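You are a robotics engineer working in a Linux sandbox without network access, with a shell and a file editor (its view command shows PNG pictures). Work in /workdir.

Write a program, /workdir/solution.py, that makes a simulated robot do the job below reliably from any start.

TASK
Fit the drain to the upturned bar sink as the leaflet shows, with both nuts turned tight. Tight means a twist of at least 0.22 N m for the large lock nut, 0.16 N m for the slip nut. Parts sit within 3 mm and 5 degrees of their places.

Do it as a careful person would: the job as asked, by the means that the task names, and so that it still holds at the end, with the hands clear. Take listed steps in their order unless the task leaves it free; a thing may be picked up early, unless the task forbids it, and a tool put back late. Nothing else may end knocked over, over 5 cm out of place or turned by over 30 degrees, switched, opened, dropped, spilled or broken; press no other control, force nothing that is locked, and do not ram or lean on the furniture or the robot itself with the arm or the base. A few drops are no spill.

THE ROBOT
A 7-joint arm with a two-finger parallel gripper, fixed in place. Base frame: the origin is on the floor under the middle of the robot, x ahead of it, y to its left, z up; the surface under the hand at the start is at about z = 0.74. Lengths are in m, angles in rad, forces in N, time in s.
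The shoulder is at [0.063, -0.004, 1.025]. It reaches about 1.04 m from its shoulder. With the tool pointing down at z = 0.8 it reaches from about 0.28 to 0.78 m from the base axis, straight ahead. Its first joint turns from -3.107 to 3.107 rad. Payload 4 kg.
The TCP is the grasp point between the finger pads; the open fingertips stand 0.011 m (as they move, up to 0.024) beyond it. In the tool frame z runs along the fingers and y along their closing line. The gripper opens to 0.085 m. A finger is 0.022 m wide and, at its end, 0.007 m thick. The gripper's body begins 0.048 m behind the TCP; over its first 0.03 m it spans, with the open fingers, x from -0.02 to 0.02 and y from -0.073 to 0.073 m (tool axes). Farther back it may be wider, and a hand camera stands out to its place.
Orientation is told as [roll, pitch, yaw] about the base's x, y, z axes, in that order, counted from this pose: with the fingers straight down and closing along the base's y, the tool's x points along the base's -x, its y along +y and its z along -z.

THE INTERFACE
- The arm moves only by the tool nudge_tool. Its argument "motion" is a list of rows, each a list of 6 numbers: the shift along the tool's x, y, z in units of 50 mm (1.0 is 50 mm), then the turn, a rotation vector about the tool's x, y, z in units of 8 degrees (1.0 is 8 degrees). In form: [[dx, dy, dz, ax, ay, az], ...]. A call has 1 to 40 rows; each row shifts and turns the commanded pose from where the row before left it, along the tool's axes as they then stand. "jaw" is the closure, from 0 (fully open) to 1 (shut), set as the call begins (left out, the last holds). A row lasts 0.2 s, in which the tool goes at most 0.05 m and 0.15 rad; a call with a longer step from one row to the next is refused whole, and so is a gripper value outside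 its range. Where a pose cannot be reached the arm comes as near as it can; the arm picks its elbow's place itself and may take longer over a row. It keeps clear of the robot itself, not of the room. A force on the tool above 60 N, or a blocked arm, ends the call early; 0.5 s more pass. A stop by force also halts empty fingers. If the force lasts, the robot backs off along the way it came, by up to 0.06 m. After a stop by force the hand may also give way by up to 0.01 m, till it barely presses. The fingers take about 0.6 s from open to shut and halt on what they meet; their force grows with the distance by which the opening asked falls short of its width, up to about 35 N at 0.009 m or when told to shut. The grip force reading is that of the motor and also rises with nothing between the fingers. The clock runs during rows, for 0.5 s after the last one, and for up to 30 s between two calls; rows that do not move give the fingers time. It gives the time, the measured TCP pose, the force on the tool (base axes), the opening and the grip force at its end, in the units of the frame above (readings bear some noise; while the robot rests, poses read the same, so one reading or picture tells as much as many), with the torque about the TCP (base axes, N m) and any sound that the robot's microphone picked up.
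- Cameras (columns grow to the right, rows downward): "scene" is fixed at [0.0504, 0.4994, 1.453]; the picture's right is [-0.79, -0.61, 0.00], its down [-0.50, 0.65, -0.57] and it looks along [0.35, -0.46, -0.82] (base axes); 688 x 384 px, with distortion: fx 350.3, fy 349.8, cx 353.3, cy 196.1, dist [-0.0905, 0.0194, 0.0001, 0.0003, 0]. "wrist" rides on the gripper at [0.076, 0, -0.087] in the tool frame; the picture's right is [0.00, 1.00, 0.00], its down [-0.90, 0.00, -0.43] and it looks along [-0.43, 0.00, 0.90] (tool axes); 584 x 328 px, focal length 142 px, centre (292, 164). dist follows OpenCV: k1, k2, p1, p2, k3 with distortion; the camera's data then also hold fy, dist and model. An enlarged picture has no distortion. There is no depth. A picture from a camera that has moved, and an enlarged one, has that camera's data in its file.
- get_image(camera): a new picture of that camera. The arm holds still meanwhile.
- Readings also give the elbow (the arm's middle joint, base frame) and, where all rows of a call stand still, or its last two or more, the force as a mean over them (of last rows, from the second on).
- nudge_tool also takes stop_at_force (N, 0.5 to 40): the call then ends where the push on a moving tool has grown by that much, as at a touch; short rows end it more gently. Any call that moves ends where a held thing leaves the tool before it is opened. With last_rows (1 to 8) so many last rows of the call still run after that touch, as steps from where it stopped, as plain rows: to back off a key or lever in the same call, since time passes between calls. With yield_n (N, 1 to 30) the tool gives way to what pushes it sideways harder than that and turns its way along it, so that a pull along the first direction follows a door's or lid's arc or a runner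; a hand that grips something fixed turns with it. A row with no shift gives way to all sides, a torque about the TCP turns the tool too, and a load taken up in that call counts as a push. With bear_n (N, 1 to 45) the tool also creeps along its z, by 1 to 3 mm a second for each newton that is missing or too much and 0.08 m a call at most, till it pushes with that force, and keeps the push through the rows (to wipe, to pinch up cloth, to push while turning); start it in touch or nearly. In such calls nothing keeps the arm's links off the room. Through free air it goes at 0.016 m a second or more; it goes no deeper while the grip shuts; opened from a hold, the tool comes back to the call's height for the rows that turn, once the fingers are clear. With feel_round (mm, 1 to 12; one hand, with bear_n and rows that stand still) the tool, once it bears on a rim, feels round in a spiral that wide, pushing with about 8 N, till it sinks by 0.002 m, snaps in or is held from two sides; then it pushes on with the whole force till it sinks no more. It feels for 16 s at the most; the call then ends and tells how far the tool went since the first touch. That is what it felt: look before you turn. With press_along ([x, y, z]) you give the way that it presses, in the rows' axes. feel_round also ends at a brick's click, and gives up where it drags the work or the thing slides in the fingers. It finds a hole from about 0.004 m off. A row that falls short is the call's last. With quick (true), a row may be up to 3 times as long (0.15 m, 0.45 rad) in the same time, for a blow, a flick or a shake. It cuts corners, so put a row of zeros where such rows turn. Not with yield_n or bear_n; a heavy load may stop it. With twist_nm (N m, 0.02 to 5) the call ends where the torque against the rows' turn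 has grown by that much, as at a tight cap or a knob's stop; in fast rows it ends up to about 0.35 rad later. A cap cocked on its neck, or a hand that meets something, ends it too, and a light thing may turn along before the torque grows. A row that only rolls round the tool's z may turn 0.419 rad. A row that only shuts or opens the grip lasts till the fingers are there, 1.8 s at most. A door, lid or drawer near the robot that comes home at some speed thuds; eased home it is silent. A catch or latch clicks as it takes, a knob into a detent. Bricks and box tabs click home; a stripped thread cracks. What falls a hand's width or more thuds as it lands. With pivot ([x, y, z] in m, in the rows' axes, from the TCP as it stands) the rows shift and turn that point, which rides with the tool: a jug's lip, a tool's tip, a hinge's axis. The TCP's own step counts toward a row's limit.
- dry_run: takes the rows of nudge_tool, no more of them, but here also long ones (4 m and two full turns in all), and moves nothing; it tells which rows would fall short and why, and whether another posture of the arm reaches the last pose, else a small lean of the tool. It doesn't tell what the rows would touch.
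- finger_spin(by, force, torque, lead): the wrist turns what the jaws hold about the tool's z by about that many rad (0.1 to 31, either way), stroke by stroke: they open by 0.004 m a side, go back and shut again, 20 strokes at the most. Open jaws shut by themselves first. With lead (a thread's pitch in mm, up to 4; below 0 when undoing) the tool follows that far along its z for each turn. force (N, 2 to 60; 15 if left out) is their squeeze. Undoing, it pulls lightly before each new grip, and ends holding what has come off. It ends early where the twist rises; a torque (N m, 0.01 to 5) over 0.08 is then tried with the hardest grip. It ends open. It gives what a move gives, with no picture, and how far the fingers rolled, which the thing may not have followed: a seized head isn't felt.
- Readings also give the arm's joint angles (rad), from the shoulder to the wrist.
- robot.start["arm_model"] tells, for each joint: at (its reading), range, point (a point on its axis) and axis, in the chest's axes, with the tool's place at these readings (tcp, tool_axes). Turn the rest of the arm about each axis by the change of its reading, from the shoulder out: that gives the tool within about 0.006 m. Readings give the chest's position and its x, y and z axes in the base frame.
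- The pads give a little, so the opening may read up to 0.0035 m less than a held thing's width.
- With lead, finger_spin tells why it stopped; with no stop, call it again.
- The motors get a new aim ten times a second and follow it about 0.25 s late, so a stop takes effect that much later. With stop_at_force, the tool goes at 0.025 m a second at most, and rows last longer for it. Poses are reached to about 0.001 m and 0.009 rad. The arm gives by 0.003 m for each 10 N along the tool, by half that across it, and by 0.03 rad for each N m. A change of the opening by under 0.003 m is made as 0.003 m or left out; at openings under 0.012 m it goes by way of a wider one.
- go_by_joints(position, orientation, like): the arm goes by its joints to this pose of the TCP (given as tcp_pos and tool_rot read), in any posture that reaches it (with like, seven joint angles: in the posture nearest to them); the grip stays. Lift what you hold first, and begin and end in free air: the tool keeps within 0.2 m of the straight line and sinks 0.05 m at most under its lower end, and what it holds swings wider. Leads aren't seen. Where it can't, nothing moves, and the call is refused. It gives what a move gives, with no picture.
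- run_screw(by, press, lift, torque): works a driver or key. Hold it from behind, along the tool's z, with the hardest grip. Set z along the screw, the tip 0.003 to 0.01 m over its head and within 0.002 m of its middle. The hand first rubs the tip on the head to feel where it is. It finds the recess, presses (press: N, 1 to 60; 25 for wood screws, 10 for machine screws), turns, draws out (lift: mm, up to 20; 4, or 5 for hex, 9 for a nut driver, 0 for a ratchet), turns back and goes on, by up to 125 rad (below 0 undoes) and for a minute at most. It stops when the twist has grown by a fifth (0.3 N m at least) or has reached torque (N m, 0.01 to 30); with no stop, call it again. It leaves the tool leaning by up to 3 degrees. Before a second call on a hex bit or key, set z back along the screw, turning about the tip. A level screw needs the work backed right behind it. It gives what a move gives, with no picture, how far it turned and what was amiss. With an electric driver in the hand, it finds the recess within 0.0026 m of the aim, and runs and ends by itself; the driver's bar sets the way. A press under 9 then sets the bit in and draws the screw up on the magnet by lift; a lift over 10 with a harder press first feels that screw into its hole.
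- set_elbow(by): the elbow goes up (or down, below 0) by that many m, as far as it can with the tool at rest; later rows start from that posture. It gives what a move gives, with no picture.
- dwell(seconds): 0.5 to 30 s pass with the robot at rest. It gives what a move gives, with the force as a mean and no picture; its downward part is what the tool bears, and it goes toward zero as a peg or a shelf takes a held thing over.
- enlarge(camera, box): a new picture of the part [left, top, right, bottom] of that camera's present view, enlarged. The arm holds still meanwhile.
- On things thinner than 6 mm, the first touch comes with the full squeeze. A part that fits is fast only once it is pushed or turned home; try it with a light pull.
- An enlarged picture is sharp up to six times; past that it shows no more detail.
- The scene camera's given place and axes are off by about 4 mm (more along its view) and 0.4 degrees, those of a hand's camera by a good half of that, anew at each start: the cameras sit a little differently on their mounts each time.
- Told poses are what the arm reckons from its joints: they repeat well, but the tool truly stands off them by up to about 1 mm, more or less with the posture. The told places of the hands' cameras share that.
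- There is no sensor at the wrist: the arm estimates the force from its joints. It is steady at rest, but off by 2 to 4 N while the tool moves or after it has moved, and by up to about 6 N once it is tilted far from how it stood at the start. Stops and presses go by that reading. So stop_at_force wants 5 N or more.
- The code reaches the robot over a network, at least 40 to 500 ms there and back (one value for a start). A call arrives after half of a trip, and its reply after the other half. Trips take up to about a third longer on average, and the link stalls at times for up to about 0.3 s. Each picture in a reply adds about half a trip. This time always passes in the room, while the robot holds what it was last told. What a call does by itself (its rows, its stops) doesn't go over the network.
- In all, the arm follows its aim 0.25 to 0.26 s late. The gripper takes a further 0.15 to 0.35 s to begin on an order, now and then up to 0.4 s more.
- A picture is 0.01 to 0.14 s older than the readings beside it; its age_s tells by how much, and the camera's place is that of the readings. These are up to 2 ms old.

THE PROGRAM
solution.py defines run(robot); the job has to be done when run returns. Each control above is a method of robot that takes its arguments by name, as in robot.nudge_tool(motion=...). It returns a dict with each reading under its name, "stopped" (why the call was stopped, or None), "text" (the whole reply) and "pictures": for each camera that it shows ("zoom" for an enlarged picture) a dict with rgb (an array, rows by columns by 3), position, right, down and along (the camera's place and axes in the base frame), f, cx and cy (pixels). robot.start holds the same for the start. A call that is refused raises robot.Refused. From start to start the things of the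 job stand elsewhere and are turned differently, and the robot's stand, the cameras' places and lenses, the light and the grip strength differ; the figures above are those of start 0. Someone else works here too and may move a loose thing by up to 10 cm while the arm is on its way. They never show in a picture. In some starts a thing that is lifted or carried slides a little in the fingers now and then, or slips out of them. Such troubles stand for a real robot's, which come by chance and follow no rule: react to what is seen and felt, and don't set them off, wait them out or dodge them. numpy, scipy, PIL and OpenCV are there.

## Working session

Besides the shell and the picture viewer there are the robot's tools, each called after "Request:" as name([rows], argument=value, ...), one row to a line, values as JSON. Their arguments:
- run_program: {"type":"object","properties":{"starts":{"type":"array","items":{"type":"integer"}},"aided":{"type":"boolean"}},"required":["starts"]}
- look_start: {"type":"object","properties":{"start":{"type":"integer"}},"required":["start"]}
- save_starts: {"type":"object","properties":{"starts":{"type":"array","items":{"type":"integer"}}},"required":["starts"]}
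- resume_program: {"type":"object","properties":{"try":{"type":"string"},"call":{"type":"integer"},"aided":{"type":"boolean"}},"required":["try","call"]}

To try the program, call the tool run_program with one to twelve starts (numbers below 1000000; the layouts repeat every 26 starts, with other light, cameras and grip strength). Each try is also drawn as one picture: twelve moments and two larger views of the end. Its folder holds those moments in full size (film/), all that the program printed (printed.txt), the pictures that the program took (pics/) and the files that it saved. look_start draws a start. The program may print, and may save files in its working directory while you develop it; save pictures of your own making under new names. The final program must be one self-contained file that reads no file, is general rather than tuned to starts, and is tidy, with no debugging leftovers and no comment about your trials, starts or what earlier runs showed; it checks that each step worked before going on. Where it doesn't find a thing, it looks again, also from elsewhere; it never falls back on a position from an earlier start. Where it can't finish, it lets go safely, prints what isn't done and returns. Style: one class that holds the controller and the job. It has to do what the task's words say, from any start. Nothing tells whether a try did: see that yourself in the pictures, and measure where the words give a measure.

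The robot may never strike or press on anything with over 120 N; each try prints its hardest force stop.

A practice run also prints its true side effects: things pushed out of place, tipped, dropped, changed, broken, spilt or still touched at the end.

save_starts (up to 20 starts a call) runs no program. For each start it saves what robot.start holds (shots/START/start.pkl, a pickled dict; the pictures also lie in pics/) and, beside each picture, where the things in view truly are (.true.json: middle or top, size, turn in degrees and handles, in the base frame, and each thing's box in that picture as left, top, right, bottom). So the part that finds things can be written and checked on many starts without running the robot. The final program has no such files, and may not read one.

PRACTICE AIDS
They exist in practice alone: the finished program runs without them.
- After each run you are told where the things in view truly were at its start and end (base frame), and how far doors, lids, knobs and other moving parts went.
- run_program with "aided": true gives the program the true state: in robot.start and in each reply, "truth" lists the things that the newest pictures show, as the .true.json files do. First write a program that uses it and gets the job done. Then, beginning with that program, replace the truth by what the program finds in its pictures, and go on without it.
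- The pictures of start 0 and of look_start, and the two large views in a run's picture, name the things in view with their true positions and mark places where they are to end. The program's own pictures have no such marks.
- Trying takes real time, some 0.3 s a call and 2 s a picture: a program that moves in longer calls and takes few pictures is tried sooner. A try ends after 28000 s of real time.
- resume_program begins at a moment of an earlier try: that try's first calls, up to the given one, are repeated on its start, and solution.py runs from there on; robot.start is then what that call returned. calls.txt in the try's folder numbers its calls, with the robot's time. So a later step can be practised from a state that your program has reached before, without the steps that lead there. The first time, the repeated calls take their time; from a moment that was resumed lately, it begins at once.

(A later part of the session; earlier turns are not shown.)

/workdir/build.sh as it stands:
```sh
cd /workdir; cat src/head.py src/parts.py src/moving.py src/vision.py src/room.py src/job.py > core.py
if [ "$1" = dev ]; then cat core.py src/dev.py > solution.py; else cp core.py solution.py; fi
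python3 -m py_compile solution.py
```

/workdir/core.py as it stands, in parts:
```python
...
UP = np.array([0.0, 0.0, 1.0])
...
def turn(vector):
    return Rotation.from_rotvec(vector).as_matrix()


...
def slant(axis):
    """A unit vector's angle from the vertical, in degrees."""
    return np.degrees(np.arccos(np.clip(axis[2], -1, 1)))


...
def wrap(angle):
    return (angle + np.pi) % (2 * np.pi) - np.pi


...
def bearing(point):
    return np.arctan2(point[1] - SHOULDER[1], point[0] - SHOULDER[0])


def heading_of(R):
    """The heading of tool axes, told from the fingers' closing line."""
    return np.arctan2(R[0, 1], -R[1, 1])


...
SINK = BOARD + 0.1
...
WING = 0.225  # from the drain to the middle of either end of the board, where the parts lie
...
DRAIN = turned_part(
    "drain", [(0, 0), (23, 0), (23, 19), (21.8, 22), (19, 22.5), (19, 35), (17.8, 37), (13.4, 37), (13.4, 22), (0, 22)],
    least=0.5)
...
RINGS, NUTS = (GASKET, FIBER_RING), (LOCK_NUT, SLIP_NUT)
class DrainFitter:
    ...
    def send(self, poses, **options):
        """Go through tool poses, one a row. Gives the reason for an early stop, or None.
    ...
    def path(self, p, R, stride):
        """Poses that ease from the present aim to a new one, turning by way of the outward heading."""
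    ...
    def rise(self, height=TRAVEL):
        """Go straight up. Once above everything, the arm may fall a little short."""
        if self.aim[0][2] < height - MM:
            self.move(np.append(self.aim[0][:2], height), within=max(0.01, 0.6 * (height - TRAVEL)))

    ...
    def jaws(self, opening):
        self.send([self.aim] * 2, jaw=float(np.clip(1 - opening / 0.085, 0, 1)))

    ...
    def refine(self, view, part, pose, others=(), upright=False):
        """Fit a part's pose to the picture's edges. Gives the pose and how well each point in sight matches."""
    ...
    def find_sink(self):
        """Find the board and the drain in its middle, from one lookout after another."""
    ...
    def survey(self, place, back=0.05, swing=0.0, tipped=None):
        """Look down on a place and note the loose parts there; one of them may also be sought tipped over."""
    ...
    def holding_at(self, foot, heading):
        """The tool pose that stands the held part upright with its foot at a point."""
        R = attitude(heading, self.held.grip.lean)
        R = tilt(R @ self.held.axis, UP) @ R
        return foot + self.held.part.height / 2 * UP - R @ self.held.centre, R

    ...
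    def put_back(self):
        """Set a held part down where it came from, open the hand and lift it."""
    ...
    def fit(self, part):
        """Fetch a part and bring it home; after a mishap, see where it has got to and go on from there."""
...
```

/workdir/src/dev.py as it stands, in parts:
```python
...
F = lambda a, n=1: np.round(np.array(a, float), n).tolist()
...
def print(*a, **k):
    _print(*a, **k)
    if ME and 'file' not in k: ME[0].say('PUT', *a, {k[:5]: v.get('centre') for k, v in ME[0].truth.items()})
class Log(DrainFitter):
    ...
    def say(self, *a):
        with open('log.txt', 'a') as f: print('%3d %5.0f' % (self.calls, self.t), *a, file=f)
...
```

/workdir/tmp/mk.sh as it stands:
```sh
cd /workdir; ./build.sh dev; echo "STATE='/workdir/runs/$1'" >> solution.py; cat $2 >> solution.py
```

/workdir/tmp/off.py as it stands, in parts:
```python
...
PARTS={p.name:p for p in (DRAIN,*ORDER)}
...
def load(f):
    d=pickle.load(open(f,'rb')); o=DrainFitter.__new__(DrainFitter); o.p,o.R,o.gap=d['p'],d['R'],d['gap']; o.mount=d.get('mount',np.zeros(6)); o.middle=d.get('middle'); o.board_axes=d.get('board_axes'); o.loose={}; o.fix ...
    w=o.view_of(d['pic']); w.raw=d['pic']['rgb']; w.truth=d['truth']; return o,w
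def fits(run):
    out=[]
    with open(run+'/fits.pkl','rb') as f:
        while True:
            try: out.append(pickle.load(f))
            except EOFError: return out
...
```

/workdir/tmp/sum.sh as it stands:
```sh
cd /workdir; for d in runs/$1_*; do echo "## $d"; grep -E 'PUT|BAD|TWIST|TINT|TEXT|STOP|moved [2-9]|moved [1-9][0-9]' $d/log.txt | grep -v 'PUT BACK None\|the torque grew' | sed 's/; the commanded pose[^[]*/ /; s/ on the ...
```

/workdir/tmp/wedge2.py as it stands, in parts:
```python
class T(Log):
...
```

```bash
cd /workdir && cat > tmp/bias.py <<'EOF'
import sys,os; sys.path.insert(0,'/workdir/tmp')
from off import *
from collections import defaultdict
S=defaultdict(list)
for run in sorted(glob.glob('runs/044_*')+glob.glob('runs/032_*')):
    fs=fits(run)
    for a,b in zip(fs,fs[1:]):
        if a['part']=='drain' and a['others'] and b['part'] in('fiber ring','rubber gasket','lock nut') and a['ok'] and b['ok']:
            o,w=load(run+'/v_%03d.pkl'%b['n']); part=PARTS[b['part']]
            oth=[(PARTS[k],q) for k,q in b['others'] if k!='drain']+[(part,b['pose'])]
            pose,m=o.refine(w,DRAIN,a['pose'],oth,upright=True)
            H=turn(heading_of(o.R)*UP)
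            S[b['part']].append([*(H.T@(pose[0]-a['pose'][0])*1e3),m.mean(),*(H.T@(a['pose'][0]-o.middle-(SINK+DRAIN.height/2)*UP)*1e3)])
    # direction of the high side of cocked gaskets
    for f in fs:
        if f['part'] in('rubber gasket','fiber ring') and len(f['guesses'])>50 and f['ok'] and slant(f['pose'][1])>9 and f['pose'][0][2]>0.865:
            prev=[g for g in fs if g['n']<f['n'] and len(g['guesses'])==13][-1]; o,w=load(run+'/v_%03d.pkl'%prev['n'])
            hs=-f['pose'][1]; side=(o.R.T@(prev['pose'][0]-o.p))[1]
            print(run[5:],f['part'],'high side rel heading %.0f'%np.degrees(wrap(np.arctan2(hs[1],hs[0])-heading_of(o.R))),'ring at tool y %.0f'%(side*1e3))
for k,v in S.items(): v=np.array(v); print(k,len(v),'mean',np.round(v.mean(0),2),'sd',np.round(v.std(0),2))
EOF
python3 tmp/bias.py; for d in runs/044_* runs/032_*; do sed -n '/===== fiber/,/===== lock/p' $d/log.txt | grep "steer err\|feel" | tail -2 | cut -c11-90 | tr '\n' ' '; echo; done
```

```text
032_start102 rubber gasket high side rel heading 101 ring at tool y -26
032_start102 rubber gasket high side rel heading 120 ring at tool y -26
032_start83 rubber gasket high side rel heading 83 ring at tool y 26
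032_start84 rubber gasket high side rel heading 118 ring at tool y 26
032_start96 rubber gasket high side rel heading -105 ring at tool y 26
032_start99 rubber gasket high side rel heading -93 ring at tool y 25
044_start123 rubber gasket high side rel heading 42 ring at tool y -26
044_start124 rubber gasket high side rel heading 73 ring at tool y 26
044_start126 fiber ring high side rel heading -164 ring at tool y -0
044_start127 rubber gasket high side rel heading 75 ring at tool y -26
044_start128 rubber gasket high side rel heading -119 ring at tool y -26
044_start129 rubber gasket high side rel heading 97 ring at tool y -25
rubber gasket 24 mean [-0.29  0.1  -0.38  0.73  0.21 -0.08  0.15] sd [0.22 0.23 0.25 0.02 0.19 0.23 0.3 ]
fiber ring 23 mean [-0.16  0.07 -0.18  0.71  0.15 -0.09  0.22] sd [0.22 0.22 0.29 0.03 0.21 0.2  0.35]
lock nut 21 mean [-0.15  0.13 -0.29  0.69  0.19 -0.11  0.29] sd [0.23 0.18 0.3  0.04 0.2  0.21 0.29]
  steer err [0.15, -0.09, -0.24] F [0.3, 1.0, 1.2]   feel False off [0.25, -0.03, -0.06] F [0.5, 0.4, 0.6] 
  steer err [0.25, -0.67, 0.42] F [1.2, -1.3, 2.1]   feel False off [0.0, -0.11, -0.03] F [0.7, -1.1, 1.7] 
  steer err [0.07, -0.27, -0.65] F [0.2, 1.3, 0.0]   feel False off [0.02, -0.1, -0.07] F [0.9, 1.3, 0.1] 
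  steer err [0.16, -0.23, -0.99] F [0.5, 1.6, 1.0]   feel False off [0.56, -0.07, 0.38] F [-0.6, 2.2, 0.0] 
  steer err [-0.22, 0.13, -0.75] F [0.8, 0.2, 2.3]   feel False off [-0.08, -0.05, -0.2] F [0.0, 0.6, 2.7] 
  feel False off [0.43, 0.42, 1.7] F [-0.6, -1.0, 2.3]   feel False off [-0.47, 0.12, -0.18] F [0.1, -0.8, -0.1] 
  steer err [-0.2, -0.53, -0.29] F [-0.1, 0.3, 0.4]   feel False off [-0.42, 0.47, 0.36] F [-0.1, 1.3, 1.0] 
  steer err [-0.02, 0.39, -0.19] F [0.2, 0.0, 3.0]   feel False off [-0.3, -0.3, 0.61] F [-0.6, 0.1, 1.0] 
  steer err [-0.09, 0.07, 0.62] F [-1.9, -0.2, -1.0]   feel False off [0.15, -0.24, -0.13] F [-2.3, -1.2, -1.3] 
  steer err [0.03, 0.04, 0.06] F [-1.1, 1.2, 0.7]   feel False off [0.26, -0.12, -0.12] F [-1.4, -0.9, -0.6] 
  steer err [-0.46, -0.17, 0.55] F [-0.3, -1.2, 0.9]   feel False off [0.01, 0.33, 0.44] F [1.4, -1.2, 2.7] 
  steer err [0.19, 0.32, 0.22] F [-0.7, -0.1, -0.2]   feel False off [0.08, -0.04, 0.4] F [0.2, -0.5, -0.1] 
  steer err [0.16, -0.14, -0.43] F [-0.1, -0.6, -0.4]   feel False off [0.55, 0.07, -0.22] F [0.1, -0.9, 0.4] 
  steer err [0.3, -0.01, 0.05] F [0.5, 0.3, -0.3]   feel False off [-0.11, 0.27, 0.16] F [0.0, -0.7, 1.9] 
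  steer err [-0.43, -0.38, 0.21] F [0.2, -0.3, 0.5]   feel False off [-0.12, -0.1, -0.57] F [0.4, 0.1, 0.4] 
  steer err [-0.18, -0.44, 0.41] F [-1.0, 0.4, 3.1]   feel False off [-0.09, 0.12, 0.17] F [-1.5, -0.3, 0.6] 
  steer err [0.4, -0.17, -0.14] F [-1.0, 1.8, 1.5]   feel False off [-0.12, -0.21, 0.05] F [0.2, 1.2, 0.5] 

  steer err [0.41, -0.14, -0.55] F [-0.7, -0.4, -0.1]   feel False off [0.04, -0.07, 0.01] F [-0.2, -0.1, 0.5] 
  steer err [0.05, -0.17, 0.14] F [0.4, -2.4, 1.4]   feel False off [-0.13, 0.4, 0.03] F [1.7, 0.7, 1.3] 
  steer err [0.04, 0.16, -0.4] F [2.1, 1.6, -0.1]   feel False off [-0.14, 0.21, 0.29] F [0.6, 0.7, -0.5] 
  steer err [-0.2, -0.13, 0.22] F [0.0, -0.2, 1.1]   feel False off [-0.23, -0.13, -0.2] F [0.8, 0.0, 0.4] 
  steer err [0.2, 0.08, -0.29] F [0.4, -1.6, 0.7]   feel False off [0.15, -0.03, 0.05] F [-0.1, -1.1, 1.4] 
  steer err [-0.03, -0.89, -0.42] F [-0.8, -2.1, 2.1]   feel False off [0.07, -0.27, -0.37] F [-0.1, -0.7, 1.1] 
```

```bash
cd /workdir && cp -r src tmp/src_v3 && ./build.sh dev && tail -3 solution.py
```

```text
        if self.aim is None: self.aim = self.p, self.R
def run(robot):
    Log(robot).work()
```

Request:
run_program(starts=[114,122,133,134,135,136,137,138,139,140,141,142])

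```text
start 114: the program ran to its end; ended at 668 s after 321 calls; force stops 0; side effects: none; picture: runs/049_start114/film.png
truly, at the start (base frame, m): rubber gasket middle [0.735, -0.015, 0.764], turned 90.0 degrees; fiber ring middle [0.645, -0.015, 0.763], turned 90.0 degrees; collared washer middle [0.552, 0.472, 0.761], turned 107.0 degrees; flanged tailpiece middle [0.555, 0.415, 0.791], turned 90.0 degrees; large lock nut middle [0.569, 0.017, 0.76], turned -176.0 degrees; slip nut middle [0.712, 0.413, 0.761], turned 84.0 degrees; leaflet middle [0.368, 0.212, 0.873], turned 90.0 degrees; upturned bar sink middle [0.645, 0.2, 0.822], turned 90.0 degrees; sink drain board middle [0.645, 0.2, 0.752], turned 90.0 degrees
truly, at the end (base frame, m): rubber gasket middle [0.645, 0.201, 0.856], turned 108.0 degrees; fiber ring middle [0.645, 0.2, 0.859], turned -175.0 degrees; flanged tailpiece middle [0.645, 0.2, 0.93], turned 69.0 degrees; large lock nut middle [0.645, 0.2, 0.866], turned 167.0 degrees; slip nut middle [0.645, 0.2, 0.89], turned 64.0 degrees; upturned bar sink middle [0.645, 0.2, 0.822], turned 89.0 degrees; sink drain board middle [0.645, 0.2, 0.752], turned 90.0 degrees; leaflet middle [0.368, 0.212, 0.873], turned 90.0 degrees
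The drain is fitted and both nuts are tight.

start 122: the program ran to its end; ended at 776 s after 359 calls; force stops 0; side effects: none; picture: runs/049_start122/film.png
truly, at the start (base frame, m): rubber gasket middle [0.735, -0.115, 0.764], turned 90.0 degrees; fiber ring middle [0.645, -0.115, 0.763], turned 90.0 degrees; collared washer middle [0.673, 0.321, 0.761], turned -83.0 degrees; flanged tailpiece middle [0.562, 0.282, 0.791], turned -91.0 degrees; large lock nut middle [0.555, -0.115, 0.76], turned 90.0 degrees; slip nut middle [0.535, 0.388, 0.761], turned 38.0 degrees; leaflet middle [0.375, 0.026, 0.873], turned 91.0 degrees; upturned bar sink middle [0.645, 0.1, 0.822], turned 90.0 degrees; sink drain board middle [0.645, 0.1, 0.752], turned 90.0 degrees
truly, at the end (base frame, m): rubber gasket middle [0.644, 0.1, 0.856], turned 101.0 degrees; fiber ring middle [0.644, 0.1, 0.859], turned -180.0 degrees; flanged tailpiece middle [0.644, 0.101, 0.93], turned -121.0 degrees; large lock nut middle [0.644, 0.1, 0.866], turned 143.0 degrees; slip nut middle [0.644, 0.1, 0.89], turned 8.0 degrees; upturned bar sink middle [0.644, 0.1, 0.822], turned 90.0 degrees; sink drain board middle [0.645, 0.1, 0.752], turned 90.0 degrees; leaflet middle [0.375, 0.026, 0.873], turned 91.0 degrees
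Trouble with the lock nut: the lock nut is no longer where it was.
Trouble with the lock nut: stopped in row 7: the held thing left the tool; the commanded pose is now the measured one.
The drain is fitted and both nuts are tight.

start 133: the program ran to its end; ended at 731 s after 362 calls; force stops 0; side effects: none; picture: runs/049_start133/film.png
truly, at the start (base frame, m): rubber gasket middle [0.565, 0.015, 0.764], turned -90.0 degrees; fiber ring middle [0.655, 0.015, 0.763], turned -90.0 degrees; collared washer middle [0.575, -0.388, 0.761], turned -54.0 degrees; flanged tailpiece middle [0.678, -0.375, 0.791], turned 165.0 degrees; large lock nut middle [0.745, 0.015, 0.76], turned -90.0 degrees; slip nut middle [0.618, -0.484, 0.761], turned -24.0 degrees; upturned bar sink middle [0.655, -0.2, 0.822], turned -90.0 degrees
truly, at the end (base frame, m): rubber gasket middle [0.655, -0.2, 0.856], turned -95.0 degrees; fiber ring middle [0.656, -0.2, 0.859], turned 163.0 degrees; flanged tailpiece middle [0.655, -0.2, 0.93], turned -161.0 degrees; large lock nut middle [0.655, -0.2, 0.866], turned -130.0 degrees; slip nut middle [0.655, -0.2, 0.89], turned -5.0 degrees; upturned bar sink middle [0.655, -0.2, 0.822], turned -91.0 degrees; sink drain board middle [0.655, -0.2, 0.752], turned -90.0 degrees; leaflet middle [0.93, -0.2, 0.873], turned -90.0 degrees
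The drain is fitted and both nuts are tight.

start 134: the program ran to its end; ended at 674 s after 334 calls; force stops 0; side effects: none; picture: runs/049_start134/film.png
truly, at the start (base frame, m): rubber gasket middle [0.515, -0.085, 0.764], turned -90.0 degrees; fiber ring middle [0.605, -0.085, 0.763], turned -90.0 degrees; collared washer middle [0.484, -0.478, 0.761], turned -28.0 degrees; flanged tailpiece middle [0.695, -0.515, 0.791], turned -90.0 degrees; large lock nut middle [0.695, -0.085, 0.76], turned -90.0 degrees; slip nut middle [0.591, -0.488, 0.761], turned -108.0 degrees; upturned bar sink middle [0.605, -0.3, 0.822], turned -90.0 degrees; sink drain board middle [0.605, -0.3, 0.752], turned -90.0 degrees
truly, at the end (base frame, m): rubber gasket middle [0.605, -0.3, 0.856], turned -115.0 degrees; fiber ring middle [0.604, -0.3, 0.859], turned -38.0 degrees; flanged tailpiece middle [0.605, -0.3, 0.93], turned -81.0 degrees; large lock nut middle [0.605, -0.3, 0.866], turned -108.0 degrees; slip nut middle [0.605, -0.3, 0.89], turned -81.0 degrees; upturned bar sink middle [0.605, -0.3, 0.822], turned -91.0 degrees; sink drain board middle [0.605, -0.3, 0.752], turned -90.0 degrees; leaflet middle [0.869, -0.3, 0.873], turned -89.0 degrees
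The drain is fitted and both nuts are tight.

start 135: the program ran to its end; ended at 887 s after 373 calls; force stops 0; side effects: none; picture: runs/049_start135/film.png
truly, at the start (base frame, m): rubber gasket middle [0.735, -0.115, 0.764], turned 90.0 degrees; fiber ring middle [0.645, -0.115, 0.763], turned 90.0 degrees; collared washer middle [0.577, 0.358, 0.761], turned -99.0 degrees; flanged tailpiece middle [0.568, 0.272, 0.791], turned 44.0 degrees; large lock nut middle [0.555, -0.115, 0.76], turned 90.0 degrees; slip nut middle [0.672, 0.386, 0.761], turned -85.0 degrees; leaflet middle [0.379, 0.112, 0.873], turned 92.0 degrees; upturned bar sink middle [0.645, 0.1, 0.822], turned 90.0 degrees
truly, at the end (base frame, m): rubber gasket middle [0.645, 0.1, 0.856], turned 97.0 degrees; fiber ring middle [0.646, 0.1, 0.859], turned -171.0 degrees; flanged tailpiece middle [0.645, 0.1, 0.93], turned -2.0 degrees; large lock nut middle [0.645, 0.1, 0.866], turned 109.0 degrees; slip nut middle [0.645, 0.1, 0.89], turned -108.0 degrees; upturned bar sink middle [0.645, 0.1, 0.822], turned 89.0 degrees; sink drain board middle [0.645, 0.1, 0.752], turned 90.0 degrees; leaflet middle [0.379, 0.112, 0.873], turned 92.0 degrees
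The drain is fitted and both nuts are tight.

start 136: the program ran to its end; ended at 677 s after 344 calls; force stops 0; side effects: none; picture: runs/049_start136/film.png
truly, at the start (base frame, m): rubber gasket middle [0.515, 0.015, 0.764], turned -90.0 degrees; fiber ring middle [0.605, 0.015, 0.763], turned -90.0 degrees; collared washer middle [0.514, -0.469, 0.761], turned 116.0 degrees; flanged tailpiece middle [0.73, -0.377, 0.791], turned -114.0 degrees; large lock nut middle [0.695, 0.015, 0.76], turned -90.0 degrees; slip nut middle [0.596, -0.374, 0.761], turned -164.0 degrees; upturned bar sink middle [0.605, -0.2, 0.822], turned -90.0 degrees; sink drain board middle [0.605, -0.2, 0.752], turned -90.0 degrees
truly, at the end (base frame, m): rubber gasket middle [0.605, -0.2, 0.856], turned -117.0 degrees; fiber ring middle [0.606, -0.2, 0.859], turned 162.0 degrees; flanged tailpiece middle [0.606, -0.199, 0.93], turned -104.0 degrees; large lock nut middle [0.605, -0.199, 0.866], turned -133.0 degrees; slip nut middle [0.605, -0.199, 0.89], turned -135.0 degrees; upturned bar sink middle [0.605, -0.199, 0.822], turned -90.0 degrees; sink drain board middle [0.605, -0.2, 0.752], turned -90.0 degrees; leaflet middle [0.875, -0.168, 0.873], turned -91.0 degrees
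Trouble with the slip nut: the slip nut is no longer where it was.
The drain is fitted and both nuts are tight.

start 137: the program ran to its end; ended at 771 s after 351 calls; force stops 0; side effects: none; picture: runs/049_start137/film.png
truly, at the start (base frame, m): rubber gasket middle [0.515, 0.015, 0.764], turned -90.0 degrees; fiber ring middle [0.605, 0.015, 0.763], turned -90.0 degrees; collared washer middle [0.505, -0.368, 0.761], turned -153.0 degrees; flanged tailpiece middle [0.66, -0.42, 0.791], turned -103.0 degrees; large lock nut middle [0.695, 0.015, 0.76], turned -90.0 degrees; slip nut middle [0.589, -0.389, 0.761], turned 158.0 degrees; upturned bar sink middle [0.605, -0.2, 0.822], turned -90.0 degrees; sink drain board middle [0.605, -0.2, 0.752], turned -90.0 degrees
truly, at the end (base frame, m): rubber gasket middle [0.605, -0.2, 0.856], turned -113.0 degrees; fiber ring middle [0.606, -0.2, 0.859], turned 162.0 degrees; flanged tailpiece middle [0.605, -0.2, 0.93], turned -83.0 degrees; large lock nut middle [0.605, -0.2, 0.866], turned -133.0 degrees; slip nut middle [0.605, -0.2, 0.89], turned -173.0 degrees; upturned bar sink middle [0.605, -0.2, 0.822], turned -91.0 degrees; sink drain board middle [0.605, -0.2, 0.752], turned -90.0 degrees; leaflet middle [0.88, -0.2, 0.873], turned -90.0 degrees
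The drain is fitted and both nuts are tight.

start 138: the program ran to its end; ended at 705 s after 364 calls; force stops 0; side effects: none; picture: runs/049_start138/film.png
truly, at the start (base frame, m): rubber gasket middle [0.565, 0.015, 0.764], turned -90.0 degrees; fiber ring middle [0.655, 0.015, 0.763], turned -90.0 degrees; collared washer middle [0.572, -0.436, 0.761], turned -153.0 degrees; flanged tailpiece middle [0.785, -0.378, 0.791], turned 139.0 degrees; large lock nut middle [0.777, -0.016, 0.76], turned -35.0 degrees; slip nut middle [0.655, -0.415, 0.761], turned -90.0 degrees; upturned bar sink middle [0.655, -0.2, 0.822], turned -90.0 degrees; sink drain board middle [0.655, -0.2, 0.752], turned -90.0 degrees
truly, at the end (base frame, m): rubber gasket middle [0.656, -0.2, 0.856], turned -113.0 degrees; fiber ring middle [0.655, -0.2, 0.859], turned 163.0 degrees; flanged tailpiece middle [0.655, -0.2, 0.93], turned 148.0 degrees; large lock nut middle [0.655, -0.2, 0.866], turned -19.0 degrees; slip nut middle [0.655, -0.2, 0.89], turned -73.0 degrees; upturned bar sink middle [0.655, -0.2, 0.822], turned -91.0 degrees; sink drain board middle [0.655, -0.2, 0.752], turned -90.0 degrees; leaflet middle [0.932, -0.208, 0.873], turned -91.0 degrees
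The drain is fitted and both nuts are tight.

start 139: the program ran to its end; ended at 777 s after 398 calls; force stops 0; side effects: none; picture: runs/049_start139/film.png
truly, at the start (base frame, m): rubber gasket middle [0.515, 0.065, 0.764], turned -90.0 degrees; fiber ring middle [0.605, 0.065, 0.763], turned -90.0 degrees; collared washer middle [0.496, -0.316, 0.761], turned -52.0 degrees; flanged tailpiece middle [0.732, -0.36, 0.791], turned -115.0 degrees; large lock nut middle [0.74, 0.049, 0.76], turned 1.0 degrees; slip nut middle [0.652, -0.373, 0.761], turned 2.0 degrees; upturned bar sink middle [0.605, -0.15, 0.822], turned -90.0 degrees
truly, at the end (base frame, m): rubber gasket middle [0.605, -0.15, 0.856], turned -106.0 degrees; fiber ring middle [0.605, -0.15, 0.859], turned 167.0 degrees; flanged tailpiece middle [0.604, -0.15, 0.93], turned -97.0 degrees; large lock nut middle [0.605, -0.15, 0.866], turned -38.0 degrees; slip nut middle [0.605, -0.15, 0.89], turned 0.0 degrees; upturned bar sink middle [0.605, -0.15, 0.822], turned -91.0 degrees; sink drain board middle [0.605, -0.15, 0.752], turned -90.0 degrees; leaflet middle [0.881, -0.174, 0.873], turned -90.0 degrees
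The drain is fitted and both nuts are tight.

start 140: the program ran to its end; ended at 782 s after 361 calls; force stops 0; side effects: none; picture: runs/049_start140/film.png
truly, at the start (base frame, m): rubber gasket middle [0.735, -0.015, 0.764], turned 90.0 degrees; fiber ring middle [0.645, -0.015, 0.763], turned 90.0 degrees; collared washer middle [0.552, 0.472, 0.761], turned 107.0 degrees; flanged tailpiece middle [0.555, 0.415, 0.791], turned 90.0 degrees; large lock nut middle [0.569, 0.017, 0.76], turned -176.0 degrees; slip nut middle [0.712, 0.413, 0.761], turned 84.0 degrees
truly, at the end (base frame, m): rubber gasket middle [0.644, 0.201, 0.856], turned 108.0 degrees; fiber ring middle [0.644, 0.201, 0.859], turned 166.0 degrees; flanged tailpiece middle [0.644, 0.201, 0.93], turned 69.0 degrees; large lock nut middle [0.644, 0.2, 0.866], turned 166.0 degrees; slip nut middle [0.644, 0.2, 0.89], turned 69.0 degrees; upturned bar sink middle [0.644, 0.2, 0.822], turned 89.0 degrees; sink drain board middle [0.645, 0.2, 0.752], turned 90.0 degrees; leaflet middle [0.368, 0.212, 0.873], turned 90.0 degrees
The drain is fitted and both nuts are tight.

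start 141: the program ran to its end; ended at 732 s after 369 calls; force stops 0; side effects: none; picture: runs/049_start141/film.png
truly, at the start (base frame, m): rubber gasket middle [0.515, 0.065, 0.764], turned -90.0 degrees; fiber ring middle [0.605, 0.065, 0.763], turned -90.0 degrees; collared washer middle [0.691, -0.405, 0.761], turned 73.0 degrees; flanged tailpiece middle [0.694, -0.323, 0.791], turned 60.0 degrees; large lock nut middle [0.695, 0.065, 0.76], turned -90.0 degrees; slip nut middle [0.591, -0.408, 0.761], turned 115.0 degrees
truly, at the end (base frame, m): rubber gasket middle [0.605, -0.15, 0.856], turned -108.0 degrees; fiber ring middle [0.605, -0.15, 0.859], turned 167.0 degrees; flanged tailpiece middle [0.605, -0.151, 0.93], turned 85.0 degrees; large lock nut middle [0.605, -0.15, 0.866], turned -128.0 degrees; slip nut middle [0.605, -0.15, 0.89], turned 156.0 degrees; upturned bar sink middle [0.605, -0.15, 0.822], turned -91.0 degrees; sink drain board middle [0.605, -0.15, 0.752], turned -90.0 degrees; leaflet middle [0.884, -0.201, 0.873], turned -91.0 degrees
The drain is fitted and both nuts are tight.

start 142: the program ran to its end; ended at 739 s after 374 calls; force stops 0; side effects: none; picture: runs/049_start142/film.png
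truly, at the start (base frame, m): rubber gasket middle [0.515, -0.035, 0.764], turned -90.0 degrees; fiber ring middle [0.605, -0.035, 0.763], turned -90.0 degrees; collared washer middle [0.515, -0.465, 0.761], turned -90.0 degrees; flanged tailpiece middle [0.663, -0.443, 0.791], turned 44.0 degrees; large lock nut middle [0.695, -0.035, 0.76], turned -90.0 degrees; slip nut middle [0.595, -0.525, 0.761], turned 71.0 degrees; upturned bar sink middle [0.605, -0.25, 0.822], turned -90.0 degrees; sink drain board middle [0.605, -0.25, 0.752], turned -90.0 degrees
truly, at the end (base frame, m): rubber gasket middle [0.604, -0.25, 0.856], turned -118.0 degrees; fiber ring middle [0.605, -0.251, 0.859], turned 155.0 degrees; flanged tailpiece middle [0.605, -0.251, 0.93], turned 57.0 degrees; large lock nut middle [0.605, -0.25, 0.866], turned -100.0 degrees; slip nut middle [0.605, -0.25, 0.89], turned 90.0 degrees; upturned bar sink middle [0.605, -0.25, 0.822], turned -91.0 degrees; sink drain board middle [0.605, -0.25, 0.752], turned -90.0 degrees; leaflet middle [0.879, -0.257, 0.873], turned -88.0 degrees
The drain is fitted and both nuts are tight.
```

```bash
cd /workdir; sh tmp/sum.sh 049 | grep -v "TWIST False\|PUT The drain is" | cut -c1-150; grep -H ELBOW runs/049_*/log.txt | awk -F'[][,]' '{print $4, $1}' | sort -n | head -8; for d in runs/049_*; do awk -v d=$d '/===== /{p=$4} /jaws 41/{c[p]++} /loc drain/{e[p]++} END{printf "%s push gasket %d fiber %d | tries g%d f%d l%d w%d\n", d, c["rubber"], c["fiber"], e["rubber"], e["fiber"], e["lock"], e["collared"]}' $d/log.txt; done
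```

```text
## runs/049_start114
126   235   STOP stopped in row 13: the force [0.647, 0.1998, 0.8879] [1.8, -0.6, 3.1] [0.05, 0.32, 0.08] 0.058
163   348   TWIST True .. 0.75/20/58.0 0.71/27/58.0
314   658   TWIST True .. 1.10/26/46.3 1.07/28/46.3
## runs/049_start122
105   211   loc lock nut BAD 0.20 [566.0, -103.2, 767.8] d [10.8, 10.9, 7.8] slant 15.5
105   211 PUT Trouble with the lock nut: the lock nut is no longer where it was.
126   252   STOP stopped in row 7: the held thing left the tool [0.5578, -0.0841, 0.8946] [0.6, 0.7, 1.0] [-0.23, 0.15, 0.08] 0.0483
126   252 PUT Trouble with the lock nut: stopped in row 7: the held thing left the tool 
134   265   loc lock nut BAD 0.51 [644.6, 100.8, 856.7] d [0.0, 0.1, -9.0] slant 4.2
136   269   loc lock nut BAD 0.40 [646.0, 102.6, 866.4] d [1.5, 1.8, 0.7] slant 2.4
165   323   STOP stopped in row 12: the force [0.6449, 0.1007, 0.888] [0.8, -0.4, 2.6] [-0.2, 0.33, 0.14] 0.0561
202   442   TWIST True .. 0.74/25/56.5 0.79/26/56.7
352   764   TWIST True 0.76/19/47.7 0.86/22/47.7
## runs/049_start133
203   416   TWIST True .. 0.61/24/56.1 0.56/22/56.1
303   574   held [-1.4, -0.2, 20.9] [11.7, 0.1] gap 46.4 moved 3.7
355   722   TWIST True .. 0.67/20/47.3 0.77/24/47.5
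## runs/049_start134
138   244   STOP stopped in row 12: the force [0.6051, -0.3, 0.8878] [0.2, -0.5, 1.5] [-0.01, -0.07, 0.21] 0.0568
176   357   TWIST True .. 0.78/36/56.0 1.11/41/56.3
327   664   TWIST True .. 0.75/26/48.0 0.68/23/47.7
## runs/049_start135
126   282   STOP stopped in row 12: the force [0.6462, 0.0996, 0.8892] [-0.1, 0.0, -0.7] [-0.16, 0.19, 0.08] 0.0561
164   412   TWIST True .. 0.51/26/56.1 0.75/28/56.5
366   874   TWIST True .. 0.53/20/46.8 0.63/19/47.3
## runs/049_start136
126   221   STOP stopped in row 12: the force [0.6063, -0.2007, 0.8875] [0.7, -1.5, 0.2] [0.1, 0.19, -0.05] 0.057
172   342   TWIST True .. 0.57/22/55.9 0.61/22/55.9
263   484   loc slip nut BAD 0.16 [609.8, -369.2, 777.5] d [12.1, 5.0, 16.0] slant 17.1
263   484 PUT Trouble with the slip nut: the slip nut is no longer where it was.
337   666   TWIST True .. 0.66/19/46.6 0.75/19/46.6
## runs/049_start137
137   276   STOP stopped in row 12: the force [0.6058, -0.2001, 0.8876] [-0.7, 0.3, 1.5] [-0.1, -0.35, 0.05] 0.0563
176   400   TWIST True .. 0.53/26/56.8 0.61/30/56.8
344   760   TWIST True .. 0.63/20/46.4 0.78/27/46.4
## runs/049_start138
137   250   STOP stopped in row 12: the force [0.6535, -0.1999, 0.8874] [1.0, -0.7, 0.1] [0.17, -0.02, -0.02] 0.0577
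183   370   TWIST True .. 0.67/28/55.9 0.82/26/55.9
357   696   TWIST True .. 0.79/29/46.3 0.78/31/46.8
## runs/049_start139
165   364   TWIST True .. 0.49/24/56.0 0.81/31/56.3
268   540   held [0.2, -0.7, 21.0] [-0.2, -0.0] gap 46.5 moved 3.6
391   765   TWIST True .. 0.84/24/47.9 0.66/18/47.9
## runs/049_start140
163   317   STOP stopped in row 12: the force [0.6454, 0.1991, 0.8875] [-0.9, 0.0, 1.0] [0.15, -0.09, -0.01] 0.058
201   437   TWIST True .. 0.71/33/55.9 0.55/36/56.4
354   771   TWIST True .. 0.47/21/46.4 0.68/29/46.4
## runs/049_start141
126   231   STOP stopped in row 12: the force [0.6046, -0.1498, 0.8877] [0.5, -0.9, 0.0] [0.3, 0.05, -0.15] 0.0559
209   400   TWIST True .. 0.84/21/55.9 0.81/25/56.2
362   721   TWIST True .. 0.45/18/46.4 0.52/20/46.4
## runs/049_start142
166   354   TWIST True .. 0.52/21/56.1 0.59/25/56.1
367   727   TWIST True .. 0.78/30/46.4 0.85/31/46.9
 1.1491 runs/049_start136/log.txt:308   575   ELBOW 
 1.1516 runs/049_start141/log.txt:349   690   ELBOW 
 1.1529 runs/049_start139/log.txt:351   696   ELBOW 
 1.1529 runs/049_start139/log.txt:382   750   ELBOW 
 1.1553 runs/049_start141/log.txt:345   673   ELBOW 
 1.1558 runs/049_start133/log.txt:347   706   ELBOW 
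 1.1559 runs/049_start139/log.txt:289   588   ELBOW 
 1.1559 runs/049_start142/log.txt:360   714   ELBOW 
runs/049_start114 push gasket 0 fiber 0 | tries g1 f1 l1 w1
runs/049_start122 push gasket 0 fiber 0 | tries g1 f1 l1 w1
runs/049_start133 push gasket 3 fiber 0 | tries g1 f1 l1 w1
runs/049_start134 push gasket 1 fiber 0 | tries g1 f1 l1 w1
runs/049_start135 push gasket 0 fiber 0 | tries g1 f1 l1 w1
runs/049_start136 push gasket 0 fiber 0 | tries g1 f1 l1 w1
runs/049_start137 push gasket 1 fiber 0 | tries g1 f1 l1 w1
runs/049_start138 push gasket 1 fiber 0 | tries g1 f1 l1 w1
runs/049_start139 push gasket 0 fiber 0 | tries g1 f1 l1 w1
runs/049_start140 push gasket 1 fiber 0 | tries g1 f3 l1 w1
runs/049_start141 push gasket 0 fiber 0 | tries g1 f1 l1 w1
runs/049_start142 push gasket 0 fiber 0 | tries g1 f1 l1 w1
```

```bash
cd /workdir && sed -n '/===== rubber/,/===== fiber/p' runs/049_start133/log.txt | tail -32 | cut -c1-130; echo; sed -n '/===== fiber/,/===== lock/p' runs/049_start140/log.txt | grep -v "held\|jaws" | tail -24 | cut -c1-130
```

```text
 41    92   loc rubber gasket OK  0.62 [564.9, 16.6, 784.0] d [-0.3, 1.1, -0.2] slant 0.4
 41    92   held [-0.2, -26.2, 18.9] [0.0, -0.4] gap 7.9 moved 1.2
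 44    99   loc rubber gasket OK  0.62 [618.5, -150.3, 913.4] d [-0.3, -0.0, 0.4] slant 0.2
 44    99   held [-0.5, -26.0, 18.6] [0.0, -0.4] gap 7.9 moved 0.5
 46   101   loc drain OK  0.75 [655.1, -199.4, 872.7] d [0.0, -0.2, 0.3] slant 0.0
 48   103   loc rubber gasket OK  0.62 [654.8, -200.1, 904.5] d [0.3, 0.1, -0.2] slant 0.1
 48   103   held [-0.2, -26.2, 18.8] [0.0, -0.3] gap 7.9 moved 0.4
 52   108   steer err [-0.33, 0.19, 0.06] F [-0.5, -1.8, -0.3]
 53   109   jaws 22 -> 21.6 Mz 0.07
 56   112   loc rubber gasket OK  0.64 [655.1, -200.2, 871.0] d [0.0, -1.0, 15.0] slant 19.8
 57   114   jaws 41 -> 40.7 Mz 0.04
 61   119   steer err [-0.15, 0.07, -0.24] F [-0.1, -2.0, -0.7]
 62   121   feel False off [-0.45, 0.28, -0.03] F [-1.5, -2.1, 0.3]
 63   122   jaws 49 -> 48.8 Mz 0.06
 64   126   feel False off [1.45, 1.38, 15.42] F [-6.4, 2.0, 20.9]
 65   128   jaws 70 -> 70.0 Mz 0.00
 68   131   loc rubber gasket OK  0.75 [654.6, -199.2, 870.6] d [-0.4, -0.0, 14.6] slant 16.6
 69   133   jaws 41 -> 41.1 Mz 0.13
 73   141   steer err [0.25, -0.13, 0.56] F [-0.5, -1.9, 0.4]
 74   143   feel False off [0.3, 0.15, 1.07] F [0.2, -1.8, 2.8]
 75   144   jaws 49 -> 49.3 Mz 0.07
 76   148   feel False off [-0.3, 0.75, 2.32] F [-0.5, -1.2, 5.1]
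 77   150   jaws 70 -> 70.4 Mz 0.08
 80   155   loc rubber gasket OK  0.77 [652.6, -198.9, 870.6] d [-2.4, 0.3, 14.6] slant 27.1
 81   158   jaws 41 -> 41.1 Mz 0.05
 85   165   steer err [-0.35, -0.13, -0.64] F [-0.6, -1.8, 1.2]
 86   168   feel False off [-0.1, -0.28, -0.53] F [0.1, -3.1, 1.3]
 87   169   jaws 49 -> 49.3 Mz 0.08
 88   173   feel False off [-0.3, 0.31, 0.22] F [-0.5, -0.8, 1.2]
 89   174   jaws 70 -> 70.4 Mz 0.12
 92   179   loc rubber gasket OK  0.55 [655.0, -199.3, 855.5] d [-0.1, -0.1, -0.5] slant 3.8
 92   179 ===== fiber ring

 79   179 grip fiber ring [645.1, -16.2, 775.1] open 73 swing -1.5 lean 0
 84   189   steer err [0.17, 0.06, 0.1] F [1.8, -0.8, 0.5]
 85   189   loc fiber ring OK  0.78 [645.0, -16.2, 762.9] d [-0.2, 0.0, -0.2] slant 0.2
 88   192   loc fiber ring OK  0.78 [644.6, -16.1, 782.6] d [-0.7, 0.1, -1.0] slant 0.7
 91   202   loc fiber ring OK  0.75 [585.1, 217.2, 912.4] d [-1.1, 0.4, 0.5] slant 0.1
 93   204   loc drain OK  0.77 [645.3, 199.9, 872.7] d [0.2, 0.4, 0.1] slant 0.0
 95   206   loc fiber ring OK  0.75 [645.0, 200.0, 904.0] d [-0.3, 0.3, 0.3] slant 0.2
 99   212   steer err [0.45, -0.29, 0.56] F [0.5, 0.4, 1.4]
100   214   feel False off [-0.25, 0.18, 3.46] F [-0.3, -0.1, 6.4]
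101   214   loc fiber ring OK  0.72 [645.4, 199.7, 870.2] d [0.1, -0.2, -0.3] slant 13.6
104   219   loc fiber ring OK  0.82 [585.2, 186.5, 912.4] d [-0.3, 0.2, -0.0] slant 1.7
106   222   loc drain OK  0.85 [645.2, 199.6, 873.0] d [0.1, 0.1, 0.4] slant 0.0
108   224   loc fiber ring OK  0.79 [645.5, 199.9, 904.1] d [0.1, 0.1, -0.3] slant 0.5
112   230   steer err [0.82, 0.09, -0.06] F [0.0, 1.8, 0.4]
113   232   feel False off [-0.18, -0.4, 0.24] F [-0.9, 0.5, 1.6]
114   232   loc fiber ring OK  0.84 [645.5, 199.6, 870.9] d [0.0, 0.1, 0.4] slant 18.6
117   238   loc fiber ring OK  0.89 [600.9, 242.1, 912.8] d [-1.1, -0.7, 0.3] slant 1.8
119   240   loc drain OK  0.82 [644.7, 200.0, 872.7] d [-0.4, 0.5, 0.2] slant 0.0
121   243   loc fiber ring OK  0.86 [644.9, 200.5, 904.0] d [0.3, 0.3, -0.3] slant 1.7
125   248   steer err [0.29, 0.0, -0.62] F [1.8, 1.1, -0.2]
126   250   feel False off [0.19, 0.19, -0.01] F [1.3, 0.2, 1.3]
127   250   loc fiber ring OK  0.87 [645.1, 200.2, 870.8] d [0.0, -0.0, 0.0] slant 1.3
131   258   loc fiber ring OK  0.83 [645.4, 199.9, 859.1] d [0.3, 0.4, 0.1] slant 0.3
131   258 ===== lock nut
```

```bash
cd /workdir && cat > tmp/drop2.py <<'EOF'

class T(Log):
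    def place(self, part):
        if self.drops.get(part.name, 0) > 0:
            self.drops[part.name] -= 1
            heading = bearing(self.middle)
            top = max(pose[0][2] + thing.height / 2 for thing, pose in self.fitted)
            p, R = self.holding_at(self.middle + turn(heading * UP) @ [-0.05, 0.035, 0] + (top + 0.02) * UP, heading)
            u = self.rng.uniform(-0.6, 1)
            if u < 0: self.rise(p[2] + u / 0.6 * (p[2] - self.p[2]))
            else:
                self.rise(p[2]); poses = self.path(p, R, 0.015); self.send(poses[:max(1, int(u * len(poses)))])
            self.jaws(self.gap + 0.006); self.jaws(0.0)
            self.say('DROP', part.name, 'u %.2f' % u, F(self.p * 1e3))
            raise RuntimeError('dropped')
        super().place(part)
def run(robot):
    o = T(robot); o.find_sink(); o.rng = np.random.default_rng(int(abs(o.mount[0]) * 1e9))
    o.drops = {'rubber gasket': 1, 'fiber ring': 1}
    for side in (-1, 1): o.survey(o.middle + side * WING * o.board_axes[:, 0])
    try:
        for part in RINGS: o.fit(part); print('fitted', part.name)
    except RuntimeError as e: print('ERR', e)
    o.put_back()
EOF
sh tmp/mk.sh none tmp/drop2.py && echo built
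```

```text
built
```

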